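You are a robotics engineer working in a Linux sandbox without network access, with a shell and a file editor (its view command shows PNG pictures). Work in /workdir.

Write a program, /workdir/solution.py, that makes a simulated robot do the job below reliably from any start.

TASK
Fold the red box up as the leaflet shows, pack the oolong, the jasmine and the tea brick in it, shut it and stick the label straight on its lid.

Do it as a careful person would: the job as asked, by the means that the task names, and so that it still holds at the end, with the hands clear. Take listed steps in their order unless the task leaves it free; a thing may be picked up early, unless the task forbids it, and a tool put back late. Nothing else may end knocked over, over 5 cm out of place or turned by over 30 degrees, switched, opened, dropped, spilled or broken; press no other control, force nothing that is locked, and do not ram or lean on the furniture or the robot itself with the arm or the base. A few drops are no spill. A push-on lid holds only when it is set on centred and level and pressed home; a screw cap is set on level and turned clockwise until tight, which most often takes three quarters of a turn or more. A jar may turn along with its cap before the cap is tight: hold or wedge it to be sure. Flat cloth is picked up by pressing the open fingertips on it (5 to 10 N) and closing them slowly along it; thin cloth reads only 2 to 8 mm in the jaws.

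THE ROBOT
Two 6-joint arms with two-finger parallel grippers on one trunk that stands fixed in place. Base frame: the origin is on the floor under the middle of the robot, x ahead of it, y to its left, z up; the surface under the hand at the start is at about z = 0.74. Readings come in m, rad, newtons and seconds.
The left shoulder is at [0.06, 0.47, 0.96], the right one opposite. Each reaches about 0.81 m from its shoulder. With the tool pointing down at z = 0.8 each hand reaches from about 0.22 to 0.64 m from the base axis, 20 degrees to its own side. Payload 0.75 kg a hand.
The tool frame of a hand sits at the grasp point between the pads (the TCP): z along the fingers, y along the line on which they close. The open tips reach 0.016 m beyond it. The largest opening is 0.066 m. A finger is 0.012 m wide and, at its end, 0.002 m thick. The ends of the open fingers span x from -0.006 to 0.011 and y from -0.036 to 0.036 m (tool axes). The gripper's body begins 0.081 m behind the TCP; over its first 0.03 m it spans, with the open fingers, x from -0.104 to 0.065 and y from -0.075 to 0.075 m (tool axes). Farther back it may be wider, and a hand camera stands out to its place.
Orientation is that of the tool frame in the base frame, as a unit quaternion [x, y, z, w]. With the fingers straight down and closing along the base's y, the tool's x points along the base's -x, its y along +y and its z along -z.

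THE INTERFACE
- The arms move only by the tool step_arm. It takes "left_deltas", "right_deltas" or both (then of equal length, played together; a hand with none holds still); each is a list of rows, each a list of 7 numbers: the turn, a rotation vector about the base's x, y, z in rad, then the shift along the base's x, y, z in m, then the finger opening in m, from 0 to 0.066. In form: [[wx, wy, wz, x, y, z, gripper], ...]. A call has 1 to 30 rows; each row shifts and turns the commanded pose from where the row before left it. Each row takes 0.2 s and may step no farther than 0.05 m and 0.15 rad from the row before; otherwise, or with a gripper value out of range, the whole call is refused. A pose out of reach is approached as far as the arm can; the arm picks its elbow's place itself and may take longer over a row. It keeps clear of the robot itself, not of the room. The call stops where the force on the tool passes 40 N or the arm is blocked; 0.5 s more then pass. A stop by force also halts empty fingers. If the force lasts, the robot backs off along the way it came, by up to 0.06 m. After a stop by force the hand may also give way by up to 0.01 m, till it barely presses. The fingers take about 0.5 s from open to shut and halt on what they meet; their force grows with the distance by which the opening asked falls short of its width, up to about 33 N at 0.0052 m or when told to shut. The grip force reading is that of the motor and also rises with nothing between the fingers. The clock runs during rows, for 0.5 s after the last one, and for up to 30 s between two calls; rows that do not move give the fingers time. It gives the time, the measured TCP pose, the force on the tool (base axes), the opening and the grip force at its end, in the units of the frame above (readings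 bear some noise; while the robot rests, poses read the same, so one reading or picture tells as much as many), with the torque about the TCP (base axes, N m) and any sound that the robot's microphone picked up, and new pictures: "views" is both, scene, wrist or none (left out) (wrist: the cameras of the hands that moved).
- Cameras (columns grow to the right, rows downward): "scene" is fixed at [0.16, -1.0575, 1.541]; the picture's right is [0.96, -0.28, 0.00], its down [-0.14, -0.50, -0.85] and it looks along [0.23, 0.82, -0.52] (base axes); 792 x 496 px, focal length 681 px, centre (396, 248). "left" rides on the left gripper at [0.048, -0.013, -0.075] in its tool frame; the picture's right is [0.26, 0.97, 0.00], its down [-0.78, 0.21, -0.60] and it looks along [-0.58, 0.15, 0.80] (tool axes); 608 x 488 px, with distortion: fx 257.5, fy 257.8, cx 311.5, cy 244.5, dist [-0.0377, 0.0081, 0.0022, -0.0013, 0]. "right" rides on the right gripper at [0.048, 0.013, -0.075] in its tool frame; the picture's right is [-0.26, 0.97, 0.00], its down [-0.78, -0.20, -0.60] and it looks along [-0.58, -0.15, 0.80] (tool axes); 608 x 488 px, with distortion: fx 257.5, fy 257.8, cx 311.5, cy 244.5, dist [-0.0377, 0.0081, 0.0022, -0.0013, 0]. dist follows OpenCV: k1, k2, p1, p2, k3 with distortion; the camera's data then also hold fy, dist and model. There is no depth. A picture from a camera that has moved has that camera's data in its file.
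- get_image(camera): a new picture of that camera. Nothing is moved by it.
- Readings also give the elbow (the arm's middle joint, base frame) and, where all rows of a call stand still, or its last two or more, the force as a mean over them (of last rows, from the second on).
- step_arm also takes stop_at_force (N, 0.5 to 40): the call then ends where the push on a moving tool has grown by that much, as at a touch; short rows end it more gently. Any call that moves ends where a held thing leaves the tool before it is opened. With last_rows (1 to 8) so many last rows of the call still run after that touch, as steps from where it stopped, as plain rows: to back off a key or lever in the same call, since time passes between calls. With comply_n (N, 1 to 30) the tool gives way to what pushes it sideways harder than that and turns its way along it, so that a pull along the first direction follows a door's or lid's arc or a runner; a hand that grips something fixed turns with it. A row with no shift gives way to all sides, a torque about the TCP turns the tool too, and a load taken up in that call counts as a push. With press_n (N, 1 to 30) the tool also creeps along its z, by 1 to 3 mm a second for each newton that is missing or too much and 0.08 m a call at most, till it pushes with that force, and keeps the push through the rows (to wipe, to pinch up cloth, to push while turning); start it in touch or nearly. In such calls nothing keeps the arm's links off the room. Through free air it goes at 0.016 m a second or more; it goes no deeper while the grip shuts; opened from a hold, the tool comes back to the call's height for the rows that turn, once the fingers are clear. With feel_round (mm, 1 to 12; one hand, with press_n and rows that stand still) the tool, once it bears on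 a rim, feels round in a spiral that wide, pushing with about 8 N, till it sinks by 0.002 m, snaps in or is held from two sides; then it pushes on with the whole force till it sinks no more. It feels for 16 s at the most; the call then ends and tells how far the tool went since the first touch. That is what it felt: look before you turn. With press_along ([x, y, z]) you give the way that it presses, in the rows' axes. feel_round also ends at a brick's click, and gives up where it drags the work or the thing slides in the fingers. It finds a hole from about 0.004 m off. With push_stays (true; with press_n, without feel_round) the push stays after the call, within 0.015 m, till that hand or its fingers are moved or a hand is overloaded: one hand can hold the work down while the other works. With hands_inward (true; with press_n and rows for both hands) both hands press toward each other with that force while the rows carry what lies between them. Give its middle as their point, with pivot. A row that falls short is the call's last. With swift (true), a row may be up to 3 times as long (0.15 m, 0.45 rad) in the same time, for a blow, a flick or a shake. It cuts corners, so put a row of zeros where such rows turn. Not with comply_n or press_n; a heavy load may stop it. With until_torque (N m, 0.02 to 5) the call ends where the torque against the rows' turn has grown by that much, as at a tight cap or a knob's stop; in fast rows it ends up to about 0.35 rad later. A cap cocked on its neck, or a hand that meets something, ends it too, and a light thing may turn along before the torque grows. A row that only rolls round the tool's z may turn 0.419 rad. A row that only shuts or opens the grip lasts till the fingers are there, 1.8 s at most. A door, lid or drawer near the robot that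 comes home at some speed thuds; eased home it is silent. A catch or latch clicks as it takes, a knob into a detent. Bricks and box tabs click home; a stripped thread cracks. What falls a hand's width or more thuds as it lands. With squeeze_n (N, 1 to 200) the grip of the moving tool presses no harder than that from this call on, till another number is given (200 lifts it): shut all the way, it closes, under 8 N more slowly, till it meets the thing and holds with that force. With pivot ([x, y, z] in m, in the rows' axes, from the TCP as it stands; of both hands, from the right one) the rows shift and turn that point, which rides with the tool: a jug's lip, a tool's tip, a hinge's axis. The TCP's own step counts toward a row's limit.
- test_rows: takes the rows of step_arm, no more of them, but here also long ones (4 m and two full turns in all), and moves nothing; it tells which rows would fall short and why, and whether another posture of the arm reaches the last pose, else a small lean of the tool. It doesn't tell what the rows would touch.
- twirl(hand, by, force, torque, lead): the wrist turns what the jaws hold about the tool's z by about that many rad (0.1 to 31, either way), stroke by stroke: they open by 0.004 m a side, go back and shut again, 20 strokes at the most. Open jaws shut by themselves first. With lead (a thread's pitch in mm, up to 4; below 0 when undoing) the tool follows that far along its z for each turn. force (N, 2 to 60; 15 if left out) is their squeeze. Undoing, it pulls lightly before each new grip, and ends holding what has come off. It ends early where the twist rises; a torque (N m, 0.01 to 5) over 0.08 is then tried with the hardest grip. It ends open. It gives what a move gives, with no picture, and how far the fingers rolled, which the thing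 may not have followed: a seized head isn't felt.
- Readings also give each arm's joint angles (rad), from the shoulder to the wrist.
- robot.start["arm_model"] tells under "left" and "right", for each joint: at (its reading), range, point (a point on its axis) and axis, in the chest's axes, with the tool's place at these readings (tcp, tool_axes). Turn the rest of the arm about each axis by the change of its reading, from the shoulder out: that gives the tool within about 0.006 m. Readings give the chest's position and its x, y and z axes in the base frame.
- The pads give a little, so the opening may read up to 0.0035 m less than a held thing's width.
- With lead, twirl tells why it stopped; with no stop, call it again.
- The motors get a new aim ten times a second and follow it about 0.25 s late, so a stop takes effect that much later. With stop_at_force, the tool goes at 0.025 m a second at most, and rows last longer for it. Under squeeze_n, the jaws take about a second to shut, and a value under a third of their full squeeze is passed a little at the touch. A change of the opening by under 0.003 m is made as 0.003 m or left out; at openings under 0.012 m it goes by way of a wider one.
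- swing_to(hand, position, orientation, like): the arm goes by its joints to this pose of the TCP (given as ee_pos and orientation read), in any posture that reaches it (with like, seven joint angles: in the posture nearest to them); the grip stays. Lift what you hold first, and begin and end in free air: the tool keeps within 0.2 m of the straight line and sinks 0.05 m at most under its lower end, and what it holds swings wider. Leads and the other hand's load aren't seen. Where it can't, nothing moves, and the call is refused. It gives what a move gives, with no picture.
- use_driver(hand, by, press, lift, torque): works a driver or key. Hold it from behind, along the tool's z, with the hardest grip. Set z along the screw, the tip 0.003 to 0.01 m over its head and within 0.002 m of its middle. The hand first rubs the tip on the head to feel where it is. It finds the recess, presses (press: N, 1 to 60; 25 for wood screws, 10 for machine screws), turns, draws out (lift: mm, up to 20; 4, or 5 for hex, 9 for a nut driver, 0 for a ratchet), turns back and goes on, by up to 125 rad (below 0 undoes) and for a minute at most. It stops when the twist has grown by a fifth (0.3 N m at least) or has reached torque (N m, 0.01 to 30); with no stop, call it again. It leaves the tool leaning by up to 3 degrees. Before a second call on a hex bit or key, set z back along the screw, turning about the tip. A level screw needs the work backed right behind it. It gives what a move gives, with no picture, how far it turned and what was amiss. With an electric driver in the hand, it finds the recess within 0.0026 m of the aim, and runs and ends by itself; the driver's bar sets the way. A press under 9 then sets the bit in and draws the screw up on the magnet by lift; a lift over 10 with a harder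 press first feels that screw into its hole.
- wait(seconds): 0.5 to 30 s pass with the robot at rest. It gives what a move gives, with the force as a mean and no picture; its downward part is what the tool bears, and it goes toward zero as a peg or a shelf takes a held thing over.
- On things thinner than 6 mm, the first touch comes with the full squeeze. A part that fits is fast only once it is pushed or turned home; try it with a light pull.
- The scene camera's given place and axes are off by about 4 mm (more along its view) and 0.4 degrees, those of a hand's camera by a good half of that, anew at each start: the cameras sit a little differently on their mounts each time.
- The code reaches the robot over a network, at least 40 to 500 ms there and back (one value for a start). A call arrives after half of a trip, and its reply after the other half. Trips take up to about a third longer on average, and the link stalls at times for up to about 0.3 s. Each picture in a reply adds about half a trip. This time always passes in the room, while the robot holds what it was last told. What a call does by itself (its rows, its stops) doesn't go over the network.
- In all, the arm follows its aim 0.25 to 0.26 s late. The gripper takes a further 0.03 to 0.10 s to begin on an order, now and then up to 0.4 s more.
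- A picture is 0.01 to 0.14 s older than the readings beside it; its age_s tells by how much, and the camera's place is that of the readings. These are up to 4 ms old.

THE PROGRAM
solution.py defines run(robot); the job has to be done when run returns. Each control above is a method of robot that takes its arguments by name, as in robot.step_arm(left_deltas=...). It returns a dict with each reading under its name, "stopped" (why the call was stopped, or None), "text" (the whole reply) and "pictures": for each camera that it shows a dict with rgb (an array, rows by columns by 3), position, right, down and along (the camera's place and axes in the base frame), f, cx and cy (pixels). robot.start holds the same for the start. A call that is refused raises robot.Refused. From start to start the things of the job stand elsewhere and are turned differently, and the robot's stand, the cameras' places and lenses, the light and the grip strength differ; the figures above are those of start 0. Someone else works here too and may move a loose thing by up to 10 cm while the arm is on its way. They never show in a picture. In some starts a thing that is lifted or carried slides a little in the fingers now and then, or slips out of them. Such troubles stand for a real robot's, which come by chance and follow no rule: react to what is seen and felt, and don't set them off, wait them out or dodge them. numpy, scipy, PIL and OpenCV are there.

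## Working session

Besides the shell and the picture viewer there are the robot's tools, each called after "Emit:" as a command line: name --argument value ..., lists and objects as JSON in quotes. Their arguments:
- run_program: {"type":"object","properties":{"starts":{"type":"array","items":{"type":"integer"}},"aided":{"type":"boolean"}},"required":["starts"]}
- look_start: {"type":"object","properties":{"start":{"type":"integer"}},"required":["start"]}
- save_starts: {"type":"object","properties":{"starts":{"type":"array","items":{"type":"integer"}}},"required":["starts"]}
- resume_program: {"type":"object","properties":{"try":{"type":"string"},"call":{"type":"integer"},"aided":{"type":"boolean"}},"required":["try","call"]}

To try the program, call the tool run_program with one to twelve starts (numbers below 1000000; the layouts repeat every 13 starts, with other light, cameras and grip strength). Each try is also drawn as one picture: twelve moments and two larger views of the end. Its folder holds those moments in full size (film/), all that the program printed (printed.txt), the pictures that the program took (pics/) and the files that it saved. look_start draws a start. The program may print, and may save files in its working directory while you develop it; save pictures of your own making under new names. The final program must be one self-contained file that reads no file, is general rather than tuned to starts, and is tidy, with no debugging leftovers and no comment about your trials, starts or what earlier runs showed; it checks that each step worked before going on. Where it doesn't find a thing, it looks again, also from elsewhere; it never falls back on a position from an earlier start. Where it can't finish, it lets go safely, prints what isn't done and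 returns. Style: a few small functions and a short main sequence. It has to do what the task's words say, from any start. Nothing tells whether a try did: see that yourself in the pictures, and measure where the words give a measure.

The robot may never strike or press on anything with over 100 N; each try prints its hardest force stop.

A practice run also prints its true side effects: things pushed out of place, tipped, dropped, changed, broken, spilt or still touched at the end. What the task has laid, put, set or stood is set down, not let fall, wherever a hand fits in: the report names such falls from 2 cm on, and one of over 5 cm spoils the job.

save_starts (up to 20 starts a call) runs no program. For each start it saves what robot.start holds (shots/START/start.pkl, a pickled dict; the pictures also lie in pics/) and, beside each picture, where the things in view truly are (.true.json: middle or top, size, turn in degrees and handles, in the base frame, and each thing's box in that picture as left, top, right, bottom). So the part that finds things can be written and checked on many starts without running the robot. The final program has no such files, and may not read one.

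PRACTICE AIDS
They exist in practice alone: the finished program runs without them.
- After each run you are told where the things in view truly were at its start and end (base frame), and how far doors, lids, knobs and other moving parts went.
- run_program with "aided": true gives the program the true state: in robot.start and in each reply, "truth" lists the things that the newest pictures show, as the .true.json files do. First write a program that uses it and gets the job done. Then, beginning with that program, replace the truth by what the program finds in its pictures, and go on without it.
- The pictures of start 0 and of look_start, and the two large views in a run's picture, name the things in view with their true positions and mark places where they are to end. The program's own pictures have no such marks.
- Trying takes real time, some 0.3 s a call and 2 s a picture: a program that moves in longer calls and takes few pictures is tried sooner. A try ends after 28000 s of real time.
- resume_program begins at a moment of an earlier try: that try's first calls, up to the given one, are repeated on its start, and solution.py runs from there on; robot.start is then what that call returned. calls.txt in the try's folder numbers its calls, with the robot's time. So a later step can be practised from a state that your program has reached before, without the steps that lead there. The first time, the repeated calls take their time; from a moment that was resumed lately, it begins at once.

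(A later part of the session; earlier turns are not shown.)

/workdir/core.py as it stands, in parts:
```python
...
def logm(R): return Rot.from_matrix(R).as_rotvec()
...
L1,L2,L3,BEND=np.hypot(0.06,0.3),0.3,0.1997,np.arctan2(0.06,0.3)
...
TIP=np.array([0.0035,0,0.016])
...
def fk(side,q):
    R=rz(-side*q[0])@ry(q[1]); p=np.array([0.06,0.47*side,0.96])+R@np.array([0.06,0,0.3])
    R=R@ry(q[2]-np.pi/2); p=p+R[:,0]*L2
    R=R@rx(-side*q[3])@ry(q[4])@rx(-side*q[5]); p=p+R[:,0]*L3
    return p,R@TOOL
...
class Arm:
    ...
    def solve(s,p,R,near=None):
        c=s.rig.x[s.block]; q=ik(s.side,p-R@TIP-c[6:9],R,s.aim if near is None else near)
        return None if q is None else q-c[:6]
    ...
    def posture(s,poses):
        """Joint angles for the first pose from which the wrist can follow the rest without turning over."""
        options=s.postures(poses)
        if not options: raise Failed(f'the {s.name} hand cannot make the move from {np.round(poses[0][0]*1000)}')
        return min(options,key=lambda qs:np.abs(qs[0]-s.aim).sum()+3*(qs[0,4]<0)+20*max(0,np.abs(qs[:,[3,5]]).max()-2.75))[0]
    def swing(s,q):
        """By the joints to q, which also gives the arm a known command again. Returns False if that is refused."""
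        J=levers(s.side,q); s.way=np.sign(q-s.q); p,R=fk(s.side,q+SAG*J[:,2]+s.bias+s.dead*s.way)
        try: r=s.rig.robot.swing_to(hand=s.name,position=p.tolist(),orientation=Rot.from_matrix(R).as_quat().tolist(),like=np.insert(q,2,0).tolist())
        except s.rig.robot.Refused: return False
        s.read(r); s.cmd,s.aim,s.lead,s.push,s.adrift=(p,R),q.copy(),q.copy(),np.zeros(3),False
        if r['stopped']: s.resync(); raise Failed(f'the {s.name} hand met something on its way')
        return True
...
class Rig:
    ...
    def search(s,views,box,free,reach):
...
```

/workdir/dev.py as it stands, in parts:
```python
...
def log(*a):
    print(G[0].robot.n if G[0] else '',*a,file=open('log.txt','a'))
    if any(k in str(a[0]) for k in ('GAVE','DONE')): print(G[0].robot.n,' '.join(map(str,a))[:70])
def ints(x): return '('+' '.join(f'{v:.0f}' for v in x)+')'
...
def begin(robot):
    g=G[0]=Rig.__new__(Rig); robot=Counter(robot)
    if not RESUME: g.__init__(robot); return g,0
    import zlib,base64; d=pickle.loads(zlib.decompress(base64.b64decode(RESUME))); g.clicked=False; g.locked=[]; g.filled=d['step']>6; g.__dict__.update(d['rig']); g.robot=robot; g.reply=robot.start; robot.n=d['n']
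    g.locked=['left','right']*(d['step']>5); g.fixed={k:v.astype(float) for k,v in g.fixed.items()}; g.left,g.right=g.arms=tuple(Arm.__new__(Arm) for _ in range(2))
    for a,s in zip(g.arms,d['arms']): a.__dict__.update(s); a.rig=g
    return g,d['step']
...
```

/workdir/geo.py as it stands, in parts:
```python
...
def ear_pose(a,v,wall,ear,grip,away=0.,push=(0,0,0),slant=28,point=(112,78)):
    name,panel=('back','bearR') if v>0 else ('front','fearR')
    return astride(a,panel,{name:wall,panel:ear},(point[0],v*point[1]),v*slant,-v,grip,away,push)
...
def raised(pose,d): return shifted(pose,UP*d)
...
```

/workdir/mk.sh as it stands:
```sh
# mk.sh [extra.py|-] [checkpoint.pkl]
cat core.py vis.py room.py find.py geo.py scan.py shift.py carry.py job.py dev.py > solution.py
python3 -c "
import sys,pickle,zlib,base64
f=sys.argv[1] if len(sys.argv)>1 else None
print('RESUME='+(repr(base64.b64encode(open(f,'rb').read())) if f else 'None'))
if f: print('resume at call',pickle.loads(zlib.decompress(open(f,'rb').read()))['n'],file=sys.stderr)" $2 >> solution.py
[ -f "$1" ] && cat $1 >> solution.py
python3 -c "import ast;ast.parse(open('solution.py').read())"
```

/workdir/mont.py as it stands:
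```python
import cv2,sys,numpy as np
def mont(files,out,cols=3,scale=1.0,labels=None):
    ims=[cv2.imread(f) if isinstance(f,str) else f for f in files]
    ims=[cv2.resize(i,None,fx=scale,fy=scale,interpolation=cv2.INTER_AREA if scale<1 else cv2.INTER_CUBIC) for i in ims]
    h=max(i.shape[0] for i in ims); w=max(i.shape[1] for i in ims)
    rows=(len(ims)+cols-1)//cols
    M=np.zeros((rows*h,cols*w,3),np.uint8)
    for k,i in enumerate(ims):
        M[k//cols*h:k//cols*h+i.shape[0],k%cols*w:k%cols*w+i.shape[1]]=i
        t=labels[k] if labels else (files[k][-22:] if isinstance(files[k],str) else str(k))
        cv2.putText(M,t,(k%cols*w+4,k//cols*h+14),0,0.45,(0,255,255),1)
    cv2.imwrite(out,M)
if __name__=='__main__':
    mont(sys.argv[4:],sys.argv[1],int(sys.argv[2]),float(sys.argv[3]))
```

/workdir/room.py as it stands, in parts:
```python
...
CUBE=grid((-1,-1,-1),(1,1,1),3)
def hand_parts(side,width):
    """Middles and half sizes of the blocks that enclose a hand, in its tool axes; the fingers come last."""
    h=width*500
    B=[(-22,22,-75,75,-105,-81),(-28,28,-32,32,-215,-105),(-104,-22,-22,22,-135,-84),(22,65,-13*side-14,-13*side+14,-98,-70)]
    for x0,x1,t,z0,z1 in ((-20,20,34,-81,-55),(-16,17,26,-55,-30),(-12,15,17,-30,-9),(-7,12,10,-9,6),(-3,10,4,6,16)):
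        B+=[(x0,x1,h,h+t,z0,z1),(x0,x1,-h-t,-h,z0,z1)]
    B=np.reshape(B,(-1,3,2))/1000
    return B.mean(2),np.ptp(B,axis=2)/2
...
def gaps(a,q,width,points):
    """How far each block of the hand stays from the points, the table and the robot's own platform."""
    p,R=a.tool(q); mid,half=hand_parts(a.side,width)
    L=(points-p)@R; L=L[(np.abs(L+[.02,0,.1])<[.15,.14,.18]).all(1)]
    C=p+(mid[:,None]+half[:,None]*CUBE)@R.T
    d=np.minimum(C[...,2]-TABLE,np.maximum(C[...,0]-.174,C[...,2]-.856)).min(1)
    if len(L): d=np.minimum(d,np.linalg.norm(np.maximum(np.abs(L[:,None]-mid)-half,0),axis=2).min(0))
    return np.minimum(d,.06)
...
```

```bash
cd /workdir && ls runs/099_start62 | grep -v "^m0\|^o0\|ck_"; ls runs/099_start62/pics 2>/dev/null | head; python3 mont.py v/a.png 2 1 runs/099_start62/o0666.jpg runs/099_start62/o0628.jpg; grep -h "look tea brick" runs/09[79]_*/log.txt | awk '$5=="None"' | grep -c " 754 "; grep -h "look \(oolong\|jasmine\) None" runs/09[79]_*/log.txt | cut -c1-90
```

```text
calls.txt
film
film.png
log.txt
pics
printed.txt
solution.py
zl.jpg
zr.jpg
zs.jpg
000_left.json
000_left.png
000_right.json
000_right.png
000_scene.json
000_scene.png
001_left.json
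001_left.png
002_right.json
002_right.png
57
787   look jasmine None (409 36 -183) (-5 -0 761 -158 0)
31   look jasmine None (301 359 0) (-2 93 758 35 0)
44   look oolong None (507 220 0) (37 -87 758 62 0)
590   look jasmine None (380 26 -182) (-3 7 761 -62 0)
31   look oolong None (308 328 0) (-17 86 758 23 0)
```

View /workdir/v/a.png

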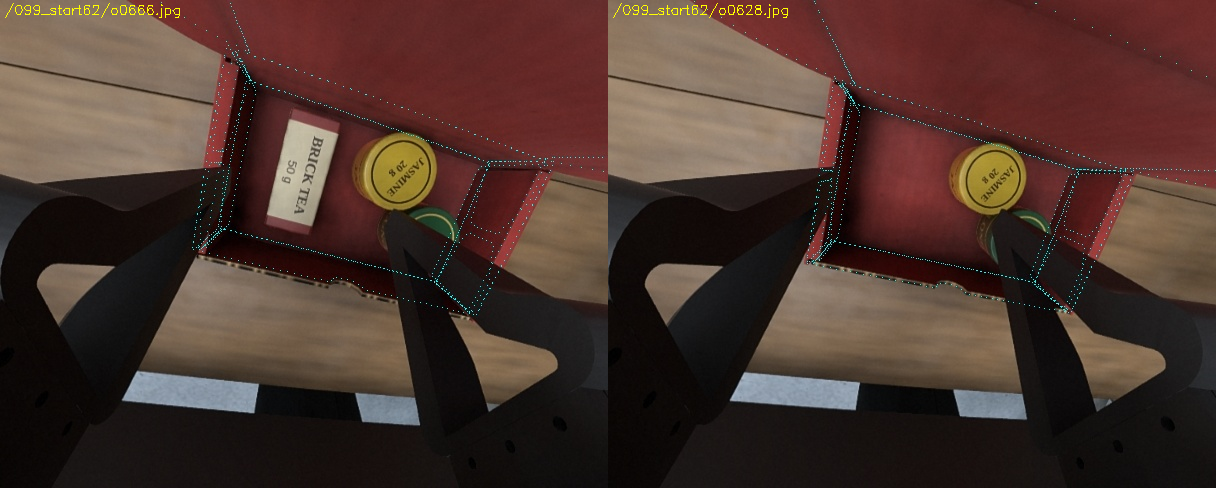

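```bash
cd /workdir && cat > e.py <<'E'
def run(robot):
    g,_=begin(robot); a=g.left; g.x[36:]=.42,.1,np.radians(-94)
    def pose(slant,wall=0,ear=46): return ear_pose(a,-1,wall,ear,0.,slant=slant,point=(113,80))
    p,R=raised(pose(6),.16)[:2]; a.swing(a.posture([(p,R),pose(6)]))
    def probe(tag,make,xs):
        cur=a.cmd; rows=[]; qs=[]
        for x in xs:
            p,R=make(x)[:2]; qs.append(a.solve(p,R)); p=p-R@TIP; rows.append([*logm(R@cur[1].T),*(p-cur[0]),0.]); cur=(p,R)
        t=robot.test_rows(left_deltas=rows)['text']; m=re.search(r'row (\d+)',t)
        k=int(m[1])-1 if m and 'body' in t else None
        if k is None: log(tag,'free',t[:80].replace('\n',' ')); return
        p,R=fk(1,qs[k]); mid,half=hand_parts(1,0); C=p+(mid[2]+half[2]*CUBE)@R.T
        log(tag,f'x={xs[k]*1000:.0f}',ints(np.degrees(qs[k])),'wrist',ints((p-R[:,2]*L3)*1000),'corners',*[ints(c*1000) for c in C[:4]],'gap',round(gaps(a,qs[k],0,np.zeros((0,3)))[2]*1000))
    for y in (0.,.03,.07):
        for slant,ear in ((12,46),(6,46),(0,46),(-6,46),(6,36),(6,58)):
            def make(x): g.x[36:]=x,y,np.radians(-94); return pose(slant,0,ear)
            probe(f'y={y} slant={slant} ear={ear}',make,np.linspace(.4,.313,30))
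E
sh mk.sh e.py
```

```text
(no output)
```

Emit:
run_program --starts '[55]' --aided true

```text
start 55: the program ran to its end; ended at 5 s after 19 calls; force stops 0; side effects: none; picture: runs/100_start55/film.png
truly, at the start (base frame, m): red box middle [0.354, 0.047, 0.741], turned -114.0 degrees; oolong middle [0.264, 0.317, 0.758], turned 71.0 degrees; red box inside top [0.358, 0.045, 0.743], turned -114.0 degrees; jasmine middle [0.382, 0.312, 0.758], turned 47.0 degrees; tea brick middle [0.524, 0.263, 0.751], turned 8.0 degrees; label middle [0.46, -0.384, 0.815], turned -61.0 degrees; red box right outer wall middle [0.307, -0.062, 0.741], turned to -0.0 degrees (shut 90.0, open 0.0); red box right front ear middle [0.24, -0.026, 0.741], turned to -0.0 degrees (shut 90.0, open 0.0); red box right wall top middle [0.295, -0.089, 0.741], turned to -0.0 degrees (shut 90.0, open 0.0); red box right inner wall middle [0.284, -0.114, 0.741], turned to 0.0 degrees (shut 90.0, open 0.0); red box right back ear middle [0.379, -0.086, 0.741], turned to 0.0 degrees (shut 90.0, open 0.0); red box front wall middle [0.284, 0.078, 0.741], turned to 0.0 degrees (shut 90.0, open 0.0); red box back wall middle [0.425, 0.016, 0.741], turned to -0.0 degrees (shut 90.0, open 0.0); red box right lid wing middle [0.455, -0.107, 0.741], turned to 0.0 degrees (shut 90.0, open 0.0); red box left inner wall middle [0.425, 0.208, 0.741], turned to 0.0 degrees (shut 90.0, open 0.0); red box lid middle [0.494, -0.014, 0.741], turned to -0.0 degrees (shut 90.0, open 0.0)
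truly, at the end (base frame, m): red box middle [0.354, 0.047, 0.741], turned -114.0 degrees; oolong middle [0.264, 0.317, 0.758], turned 71.0 degrees; red box inside top [0.358, 0.045, 0.743], turned -114.0 degrees; jasmine middle [0.382, 0.312, 0.758], turned 47.0 degrees; tea brick middle [0.524, 0.263, 0.751], turned 8.0 degrees; label middle [0.46, -0.384, 0.815], turned -61.0 degrees; red box left front ear middle [0.33, 0.18, 0.741], turned to -0.0 degrees (shut 90.0, open 0.0); red box left wall top middle [0.414, 0.182, 0.741], turned to -0.0 degrees (shut 90.0, open 0.0); red box left inner wall middle [0.425, 0.208, 0.741], turned to 0.0 degrees (shut 90.0, open 0.0); red box left outer wall middle [0.402, 0.156, 0.741], turned to -0.0 degrees (shut 90.0, open 0.0); red box front wall middle [0.284, 0.078, 0.741], turned to 0.0 degrees (shut 90.0, open 0.0); red box left back ear middle [0.469, 0.119, 0.741], turned to 0.0 degrees (shut 90.0, open 0.0); red box back wall middle [0.425, 0.016, 0.741], turned to -0.0 degrees (shut 90.0, open 0.0); red box right outer wall middle [0.307, -0.062, 0.741], turned to -0.0 degrees (shut 90.0, open 0.0); red box right front ear middle [0.24, -0.026, 0.741], turned to -0.0 degrees (shut 90.0, open 0.0); red box right wall top middle [0.295, -0.089, 0.741], turned to -0.0 degrees (shut 90.0, open 0.0)
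truly, parts that move: red box right outer wall turns from 90 (shut) to 0 (open) degrees: -0 at the start, -0 to -0 on the way, -0 at the end; red box right front ear turns from 90 (shut) to 0 (open) degrees: -0 at the start, -0 to -0 on the way, -0 at the end; red box right wall top turns from 90 (shut) to 0 (open) degrees: -0 at the start, -0 to -0 on the way, -0 at the end; red box right inner wall turns from 90 (shut) to 0 (open) degrees: 0 at the start, 0 to 0 on the way, 0 at the end; red box right back ear turns from 90 (shut) to 0 (open) degrees: 0 at the start, 0 to 0 on the way, 0 at the end; red box front wall turns from 90 (shut) to 0 (open) degrees: 0 at the start, 0 to 0 on the way, 0 at the end; red box back wall turns from 90 (shut) to 0 (open) degrees: -0 at the start, -0 to -0 on the way, -0 at the end; red box right lid wing turns from 90 (shut) to 0 (open) degrees: 0 at the start, 0 to 0 on the way, 0 at the end
```

```bash
cd /workdir && cat runs/100_start55/log.txt | cut -c1-200; cat runs/100_start55/printed.txt | tail -5
```

```text
1 y=0.0 slant=12 ear=46 x=382 (45 29 131 132 30 98) wrist (272 260 909) corners (181 223 833) (189 188 797) (178 192 863) (187 157 827) gap 7
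1 y=0.0 slant=6 ear=46 x=370 (43 29 130 116 32 111) wrist (282 262 912) corners (183 232 843) (186 196 806) (181 200 873) (184 165 837) gap 9
1 y=0.0 slant=0 ear=46 x=352 (43 29 129 105 34 120) wrist (287 261 913) corners (181 239 851) (178 204 814) (179 208 882) (176 172 845) gap 2
1 y=0.0 slant=-6 ear=46 x=334 (42 30 128 95 37 128) wrist (291 259 912) corners (180 245 859) (172 211 822) (177 214 889) (170 179 853) gap -3
1 y=0.0 slant=6 ear=36 x=370 (39 35 132 124 46 99) wrist (284 289 881) corners (184 248 819) (187 206 789) (182 222 854) (185 180 824) gap 8
1 y=0.0 slant=6 ear=58 x=355 (50 25 127 91 17 141) wrist (264 223 942) corners (166 208 867) (170 181 824) (164 171 890) (167 144 847) gap -7
1 y=0.03 slant=12 ear=46 x=382 (40 28 136 129 33 96) wrist (272 290 909) corners (181 253 833) (189 218 797) (178 222 863) (187 187 827) gap 7
1 y=0.03 slant=6 ear=46 x=370 (39 28 134 115 34 107) wrist (282 292 912) corners (183 262 843) (186 226 806) (181 230 873) (184 195 837) gap 9
1 y=0.03 slant=0 ear=46 x=352 (38 28 134 104 36 116) wrist (287 291 913) corners (181 269 851) (178 234 814) (179 238 882) (176 202 845) gap 2
1 y=0.03 slant=-6 ear=46 x=334 (38 28 133 94 39 124) wrist (291 289 912) corners (180 275 859) (172 241 822) (177 244 889) (170 209 853) gap -3
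1 y=0.03 slant=6 ear=36 x=370 (34 34 136 121 48 97) wrist (284 319 881) corners (184 278 819) (187 236 789) (182 252 854) (185 210 824) gap 8
1 y=0.03 slant=6 ear=58 x=355 (47 23 132 96 19 132) wrist (264 253 942) corners (166 238 867) (170 211 824) (164 201 890) (167 174 847) gap -7
1 y=0.07 slant=12 ear=46 x=382 (33 26 141 125 37 92) wrist (272 330 909) corners (181 293 833) (189 258 797) (178 262 863) (187 227 827) gap 7
1 y=0.07 slant=6 ear=46 x=370 (32 26 139 112 37 103) wrist (282 332 912) corners (183 302 843) (186 266 806) (181 270 873) (184 235 837) gap 9
1 y=0.07 slant=0 ear=46 x=352 (32 26 138 101 39 112) wrist (287 331 913) corners (181 309 851) (178 274 814) (179 278 882) (176 242 845) gap 2
1 y=0.07 slant=-6 ear=46 x=334 (31 27 137 92 41 119) wrist (291 329 912) corners (180 315 859) (172 281 822) (177 284 889) (170 249 853) gap -3
1 y=0.07 slant=6 ear=36 x=370 (26 33 140 115 51 93) wrist (284 359 881) corners (184 318 819) (187 276 789) (182 292 854) (185 250 824) gap 8
1 y=0.07 slant=6 ear=58 x=355 (41 20 138 99 21 123) wrist (264 293 942) corners (166 278 867) (170 251 824) (164 241 890) (167 214 847) gap -7
```

```bash
cd /workdir && wc -l core.py vis.py room.py find.py geo.py scan.py shift.py carry.py job.py dev.py && cat mk.sh && cat core.py
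```

```text
  261 core.py
  133 vis.py
  107 room.py
   78 find.py
  103 geo.py
   92 scan.py
   75 shift.py
  124 carry.py
  313 job.py
  148 dev.py
 1434 total
# mk.sh [extra.py|-] [checkpoint.pkl]
cat core.py vis.py room.py find.py geo.py scan.py shift.py carry.py job.py dev.py > solution.py
python3 -c "
import sys,pickle,zlib,base64
f=sys.argv[1] if len(sys.argv)>1 else None
print('RESUME='+(repr(base64.b64encode(open(f,'rb').read())) if f else 'None'))
if f: print('resume at call',pickle.loads(zlib.decompress(open(f,'rb').read()))['n'],file=sys.stderr)" $2 >> solution.py
[ -f "$1" ] && cat $1 >> solution.py
python3 -c "import ast;ast.parse(open('solution.py').read())"
import re
import numpy as np, time, pickle, cv2
from scipy.spatial import KDTree
from scipy.spatial.transform import Rotation as Rot
from scipy.sparse.csgraph import dijkstra
np.set_printoptions(precision=1,suppress=True,linewidth=200)
TABLE=0.74
OPEN=0.066
UP=np.array([0,0,1.])
def rx(a): c,s=np.cos(a),np.sin(a); return np.array([[1,0,0],[0,c,-s],[0,s,c]])
def ry(a): c,s=np.cos(a),np.sin(a); return np.array([[c,0,s],[0,1,0],[-s,0,c]])
def rz(a): c,s=np.cos(a),np.sin(a); return np.array([[c,-s,0],[s,c,0],[0,0,1]])
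def expm(w): return cv2.Rodrigues(np.asarray(w,float))[0]
def logm(R): return Rot.from_matrix(R).as_rotvec()
def wrap(a): return (a+np.pi)%(2*np.pi)-np.pi
def unit(v): v=np.asarray(v,float); return v/np.linalg.norm(v)
def frame(z,x):
    z=unit(z); x=np.array(x,float); x=unit(x-z*(x@z))
    return np.c_[x,np.cross(z,x),z]
def framey(z,y):
    z=unit(z); y=np.array(y,float); y=unit(y-z*(y@z))
    return np.c_[np.cross(y,z),y,z]
class Failed(Exception): pass
def cs(deg): return np.cos(np.radians(deg)),np.sin(np.radians(deg))
# ---------------------------------------------------------------- arms
L1,L2,L3,BEND=np.hypot(0.06,0.3),0.3,0.1997,np.arctan2(0.06,0.3)
TOOL=np.array([[0,0,1.],[0,1,0],[-1,0,0]])
TIP=np.array([0.0035,0,0.016])
LO=np.array([-3.03,-1.8,0.3,-3.03,-1.8,-3.03]); HI=np.array([3.03,1.19,3.08,3.03,2.17,3.03])
def fk(side,q):
    R=rz(-side*q[0])@ry(q[1]); p=np.array([0.06,0.47*side,0.96])+R@np.array([0.06,0,0.3])
    R=R@ry(q[2]-np.pi/2); p=p+R[:,0]*L2
    R=R@rx(-side*q[3])@ry(q[4])@rx(-side*q[5]); p=p+R[:,0]*L3
    return p,R@TOOL
def ik(side,p,R,near):
    w=p-R[:,2]*L3-np.array([0.06,0.47*side,0.96])
    r=np.hypot(w[0],w[1]); c=(r*r+w[2]**2-L1*L1-L2*L2)/(2*L1*L2)
    if c>1: return None
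    e=np.arccos(c)
    q0=-side*np.arctan2(w[1],w[0]); q1=np.arctan2(r,w[2])-np.arctan2(L2*np.sin(e),L1+L2*c)-BEND; q2=e+BEND
    M=(rz(-side*q0)@ry(q1+q2-np.pi/2)).T@R@TOOL.T
    b=np.arccos(np.clip(M[0,0],-1,1)); a=-side*np.arctan2(M[1,0],-M[2,0]); g=-side*np.arctan2(M[0,1],M[0,2])
    sols=[q for q in (np.array([q0,q1,q2,a,b,g]),np.array([q0,q1,q2,wrap(a+np.pi),-b,wrap(g+np.pi)])) if (q>LO).all() and (q<HI).all()]
    return min(sols,key=lambda q:np.abs(q-near).sum()) if sols else None
def levers(side,q):
    """How the fingertips move with each joint, 6 by 3."""
    def tip(q): p,R=fk(side,q); return p+R@TIP
    p=tip(q)
    return np.array([(tip(q+d*1e-4)-p)/1e-4 for d in np.eye(6)])
def _slab(*rows): return np.array([(x,y,z) for z,x0,x1,y0,y1 in rows for x in (x0,x1) for y in (y0,y1)])/1000
FINGER=[_slab((17,-2,9.5,-1,4),(-9,-11,14.5,1,15)),_slab((-9,-11,14.5,1,15),(-45,-20,21,3,34),(-66,-20,21,3,36))]
SAG=np.array([0,0.035,0.04,0.06,0.012,0])
STIFF=np.array([43,265,227,10.4,37.1,10.4])
class Arm:
    def __init__(s,rig,name,side):
        s.rig,s.name,s.side=rig,name,side
        s.block=slice(0,15) if side>0 else slice(15,30)
        s.read(rig.robot.start)
        s.cmd=fk(side,s.q+SAG*levers(side,s.q)[:,2])
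        s.dead=np.array([3,17,6.5,4,4,4])*1e-3; s.bias=np.zeros(6); s.way=np.zeros(6)
        s.aim=s.q.copy(); s.lead=s.q.copy(); s.grip=OPEN; s.push=np.zeros(3); s.load=0.; s.adrift=False
    def read(s,r):
        s.q=np.delete(r[s.name+'_joint angles'],2); s.width=r[s.name+'_gripper_width']; s.force=np.array(r[s.name+'_wrist_force']); s.torque=np.array(r.get(s.name+'_ft_torque',[0,0,0]))
    def tool(s,q,x=None):
        c=(s.rig.x if x is None else x)[s.block]; p,R=fk(s.side,q+c[:6])
        return p+c[6:9],R
    def tip(s,q=None):
        p,R=s.tool(s.q if q is None else q)
        return p+R@TIP,R
    def solve(s,p,R,near=None):
        c=s.rig.x[s.block]; q=ik(s.side,p-R@TIP-c[6:9],R,s.aim if near is None else near)
        return None if q is None else q-c[:6]
    def plan(s,poses,step,turn,joint):
        """Joint aims and openings, one a row, through the given fingertip poses."""
        out=[]; q=s.aim; g0=s.grip; F0=s.push
        for pose in poses:
            p,R=pose[:2]; g=pose[2] if len(pose)>2 and pose[2] is not None else g0; F=np.array(pose[3],float) if len(pose)>3 else np.zeros(3); p0,R0=s.tip(q); w=logm(R@R0.T)
            end=s.solve(p,R,pose[4] if len(pose)>4 else q)
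            if end is None: raise Failed(f'the {s.name} hand cannot reach {np.round(p*1000)}')
            if joint:
                n=int(np.ceil(max(np.abs(end-q)[:3].sum()*0.5/step,np.abs(end-q)[3:].max()/0.15,1)))
                fine=[s.tip(q+(end-q)*f) for f in np.linspace(0,1,n+1)]
                n=int(np.ceil(n*max(1,max(np.linalg.norm(logm(a[1]@b[1].T)) for a,b in zip(fine,fine[1:]))/turn)))
                qs=[q+(end-q)*(k+1)/n for k in range(n)]
            else:
                n=int(np.ceil(max(np.linalg.norm(p-p0)/step,np.linalg.norm(w)/turn,np.linalg.norm(F-F0)/3,1e-3))); qs=[]
                for k in range(n):
                    f=(k+1)/n; q=s.solve(p0+(p-p0)*f,expm(w*f)@R0,q)
                    if q is None: raise Failed(f'the {s.name} hand cannot get to {np.round(p*1000)}')
                    qs.append(q)
            out+=[(a,g0+(g-g0)*(k+1)/n,F0+(F-F0)*(k+1)/n) for k,a in enumerate(qs)]; q=qs[-1]; g0=g; F0=F
        return out
    def follow(s,q,poses):
        """The joint angles along the poses from q on, or None where the wrist cannot follow them."""
        qs=[q]
        for a,b in zip(poses,poses[1:]):
            w=logm(b[1]@a[1].T); n=int(max(np.linalg.norm(w)/.12,np.linalg.norm(b[0]-a[0])/.025))+1
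            for f in np.arange(1,n+1)/n:
                qs.append(s.solve(a[0]+f*(b[0]-a[0]),expm(f*w)@a[1],qs[-1]))
                if qs[-1] is None or np.abs(qs[-1]-qs[-2]).max()>1: return None
        qs=np.array(qs)
        return qs if (qs>LO).all() and (qs<HI).all() else None
    def postures(s,poses):
        q=s.solve(*poses[0][:2])
        return [] if q is None else [qs for qs in (s.follow(q,poses),s.follow(flipped(q),poses)) if qs is not None]
    def posture(s,poses):
        """Joint angles for the first pose from which the wrist can follow the rest without turning over."""
        options=s.postures(poses)
        if not options: raise Failed(f'the {s.name} hand cannot make the move from {np.round(poses[0][0]*1000)}')
        return min(options,key=lambda qs:np.abs(qs[0]-s.aim).sum()+3*(qs[0,4]<0)+20*max(0,np.abs(qs[:,[3,5]]).max()-2.75))[0]
    def swing(s,q):
        """By the joints to q, which also gives the arm a known command again. Returns False if that is refused."""
        J=levers(s.side,q); s.way=np.sign(q-s.q); p,R=fk(s.side,q+SAG*J[:,2]+s.bias+s.dead*s.way)
        try: r=s.rig.robot.swing_to(hand=s.name,position=p.tolist(),orientation=Rot.from_matrix(R).as_quat().tolist(),like=np.insert(q,2,0).tolist())
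        except s.rig.robot.Refused: return False
        s.read(r); s.cmd,s.aim,s.lead,s.push,s.adrift=(p,R),q.copy(),q.copy(),np.zeros(3),False
        if r['stopped']: s.resync(); raise Failed(f'the {s.name} hand met something on its way')
        return True
    def row(s,q,g,F):
        """One row of step_arm, led by the joints' friction and sag."""
        J=levers(s.side,q); lead=q+J@F/STIFF
        s.way=np.clip(s.way+(lead-s.lead)/0.0015,-1,1); s.aim,s.lead,s.grip,s.push=q,lead,g,F
        p,R=fk(s.side,lead+SAG*J[:,2]+s.bias+s.dead*s.way)
        w,d=logm(R@s.cmd[1].T),p-s.cmd[0]
        w*=min(1,0.149/max(np.linalg.norm(w),1e-9)); d*=min(1,0.049/max(np.linalg.norm(d),1e-9))
        s.cmd=(s.cmd[0]+d,expm(w)@s.cmd[1])
        return [*w,*d,float(np.clip(g,0,OPEN))]
    def resync(s):
        s.cmd=fk(s.side,s.q+SAG*levers(s.side,s.q)[:,2]); s.aim=s.q.copy(); s.lead=s.q.copy(); s.push=np.zeros(3); s.way[:]=0; s.adrift=True
    def learn(s):
        if s.adrift: return
        e=s.aim-s.q
        if np.abs(e[[3,5]]).max()>0.025 and abs(s.q[4])<0.45: e[[3,5]]=0
        e=np.clip(e,-0.015,0.015)*(np.abs(s.way)>0.99)
        s.bias+=0.6*e; s.dead=np.clip(s.dead+0.2*e*s.way,0.001,0.025)
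    def at(s,u,v,w): return s.rig.at(-s.side*u,v,w)
    def dir(s,u,v,w): return s.rig.box()[0]@unit([-s.side*u,v,w])
    def pose(s,point,back,camera,grip=None,push=(0,0,0)):
        return s.at(*point),frame(-s.dir(*back),s.dir(*camera)),grip,s.dir(*push)*np.linalg.norm(push) if any(push) else np.zeros(3)
    def error(s): return s.tip()[0]-s.tip(s.aim)[0]
class Rig:
    def __init__(s,robot):
        s.robot=robot; s.reply=robot.start
        arm=[0.02,0.01,0.012,0.045,0.025,0.04]+[0.004]*3+[0.0025]*3+[0.003]*3
        s.x=np.zeros(39); s.P=np.diag(np.array(arm*2+[0.006]*3+[0.006]*3+[0.02,0.02,0.1])**2)
        s.left,s.right=Arm(s,'left',1),Arm(s,'right',-1); s.arms=(s.left,s.right)
        s.ang={}; s.fixed={}; s.things={}; s.goal=None; s.locked=[]; s.clicked=s.filled=False
    def other(s,a): return s.left if a is s.right else s.right
    def call(s,rows,**options):
        """One step_arm call; returns why it was stopped, if it was."""
        reply=s.robot.step_arm(views='none',**{a.name+'_deltas':r for a,r in rows.items()},**options)
        s.clicked|='click' in reply['text']
        for a in s.arms: a.read(reply)
        short='out of reach' in reply['text'] and any(np.linalg.norm(a.error())>.02 for a in rows)
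        why='a hand falls short of its aim' if short else reply['stopped']
        for a in s.arms:
            if why and (a in rows or 'force' in why): a.resync()
            if abs(a.q[3]-a.aim[3])>2.4: a.aim,a.lead=flipped(a.aim),flipped(a.lead)
        return why
    def move(s,paths,step=0.025,turn=0.11,joint=False,free=True,hold=0,**options):
        """Take the fingertips through poses (point, axes, opening, push); free says that they touch nothing."""
        plans={a:a.plan(p if isinstance(p,list) else [p],step,turn,joint) for a,p in paths.items()}
        done,n=0,max(map(len,plans.values()))+hold
        while done<n:
            end=min(n,done+30)
            why=s.call({a:[a.row(*p[min(i,len(p)-1)]) for i in range(done,end)] for a,p in plans.items()},**options)
            if why and ('left the tool' not in why or any(a.load for a in plans)): raise Failed(why)
            done=done+max(1,int(re.search(r'row (\d+)',why)[1])) if why else end
        if free:
            for a in plans: a.learn()
        else: s.loosen(.001,.007)
    def dwell(s,seconds):
        """Keep still, so that a fold that is held takes its set."""
        s.robot.wait(seconds=seconds)
    def settle(s,a,tol=0.0012,tries=3):
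        for _ in range(tries):
            if np.linalg.norm(a.error())<tol: break
            e=a.aim-a.q; a.way=np.where(np.abs(e)>0.0015,np.sign(e),a.way*0.5)
            s.call({a:[a.row(a.aim,a.grip,a.push)]}); a.learn()
    # ------------------------------------------------------------ seeing
    def box(s,x=None):
        b=(s.x if x is None else x)[36:]
        return rz(b[2]),np.array([b[0],b[1],TABLE+CARD/2])
    def at(s,u,v,w=0.):
        R,t=s.box()
        return t+R@np.array([u,v,w])/1000-UP*CARD/2
    def local(s,p):
        R,t=s.box()
        return (p-t+UP*CARD/2)@R*1000
    def camera(s,view,x):
        if view.arm is None: return view.p0+x[30:33],expm(x[33:36])@view.R0
        a=view.arm; c=x[a.block]; p0,R0=fk(a.side,view.q); p,R=a.tool(view.q,x)
        return p+R@((view.p0-p0)@R0+c[9:12]),R@expm(c[12:15])@R0.T@view.R0
    def look(s,arm=None,pic=None):
        name=arm.name if arm else 'scene'
        if pic is None:
            pic=s.robot.get_image(camera=name)['pictures'][name]
        v=View(pic); v.arm=arm; v.q=arm.q.copy() if arm else None; v.p0,v.R0=v.p,v.R
        v.p,v.R=s.camera(v,s.x)
        if arm:
            p,R=arm.tool(v.q)
            for k in (1,-1):
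                for part in FINGER: v.hidden|=v.hull(p+((part+[0,arm.width/2,0])*[1,k,1])@R.T)
        v.classify(v.hull([s.at(*corner) for corner in CUBE*(78,44,22)+(0,0,28)])*s.filled); shade(v)
        return v
    def match(s,views,box,ang):
        """How much of the red in the views a box in this place and fold accounts for."""
        poses=panel_poses(ang); R,t=s.box(np.r_[s.x[:36],box])
        return np.mean([(v.kind*cover(v,v.R.T@R,(t-v.p)@v.R,poses)).sum()/max((v.kind>0).sum(),200) for v in views])
    def search(s,views,box,free,reach):
        names=list(free); x=np.r_[box,[s.ang.get(n,0.) for n in names]]; x0=x.copy(); spread=np.array([free[n] for n in names],float)
        def score(x): return s.match(views,x[:3],{**s.ang,**dict(zip(names,x[3:]))})-0.002*np.sum(((x-x0)[3:]/spread)**2)
        step=np.r_[reach,reach,reach/0.12,spread]; best=score(x)
        while step[0]>0.0008:
            start=x
            for d in np.diag(step):
                for y in (x+d,x-d):
                    c=score(y)
                    if c>best: x,best=y,c; break
            if x is start: step/=2
            elif (c:=score(2*x-start))>best: x,best=2*x-start,c
        return best,x[:3],dict(zip(names,x[3:]))
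    def jacobian(s,fun):
        y=fun(s.x)
        return y,np.stack([(fun(s.x+d*1e-5)-y)/1e-5 for d in np.eye(len(s.x))],1)
    def update(s,H,S,dy,C):
        K=s.P@H.T@np.linalg.inv(S); s.x=s.x+K@dy; s.P=s.P-K@(S-C)@K.T
    def loosen(s,shift,turn):
        s.P[36:,36:]+=np.diag([shift,shift,turn])**2
    def track(s,view,free={},commit=True):
        view.p,view.R=s.camera(view,s.x); Rb,tb=s.box()
        A0,o0=view.R.T@Rb,(tb-view.p)@view.R
        def rel(x):
            (p,R),(Rb,tb)=s.camera(view,x),s.box(x); D=R.T@Rb@A0.T
            return np.r_[logm(D),(tb-p)@R-D@o0]
        _,H=s.jacobian(rel)
        S=H@s.P@H.T+np.diag([0.005]*3+[0.0008]*3 if view.arm else [0.0003]*3+[0.0003]*3)**2
        f=fit_box(view,A0,o0,S,s.ang,free)
        if f and commit and f['n']>=15:
            s.update(H,S,f['x'][:6],f['cov'][:6,:6]); s.ang=f['ang']; view.p,view.R=s.camera(view,s.x)
        return f
    def fit_fingers(s,view):
        a=view.arm; f=np.linspace(.15,.85,8)[:,None]; P=[]; side=[]
        for k in (1,-1):
            A,B=np.array([8.4,32.4*k,16]),np.array([-1,32.4*k,16]); O=A+[0,2.9*k,0]
            for p,q in ((O+[5.1,10.7*k,-25],O),(A,B),(B,B+[-9.2,2.6*k,-25])): P.append(p+f*(q-p)); side.append(k)
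        P=np.array(P)/1000
        def pixels(x):
            p,R=a.tool(view.q,x); c,Rc=s.camera(view,x)
            return view.pix((p+P@R.T-c)@Rc)
        px=pixels(s.x); t=px[:,-1]-px[:,0]; t*=(np.array(side)/np.linalg.norm(t,axis=1))[:,None]
        N=np.repeat(np.c_[-t[:,1],t[:,0]],len(f),0); px=px.reshape(-1,2)
        y,H=s.jacobian(lambda x:(pixels(x).reshape(-1,2)*N).sum(1)); S0=H@s.P@H.T; r=np.zeros(len(y))
        for reach in (22,12,6,3):
            d=np.arange(-reach,reach+.1,.5); L=px[:,None]+N[:,None]*(r[:,None]+d)[...,None]
            b0,b1=sample(view.bright,L-N[:,None]),sample(view.bright,L+N[:,None]); sc=(b1-b0)*(b0<90)
            z=r+d[sc.argmax(1)]
            for c in (reach,reach/2,reach/4):
                noise=np.diag(np.where(sc.max(1)>12,1.+(c/3)**2,1e6)*(1+((z-r)/c)**2)**2); r=S0@np.linalg.solve(S0+noise,z)
        K=s.P@H.T@np.linalg.inv(S0+noise); s.x=s.x+K@z; s.P=s.P-K@H@s.P
        return int((np.abs(z-r)<1).sum())
```

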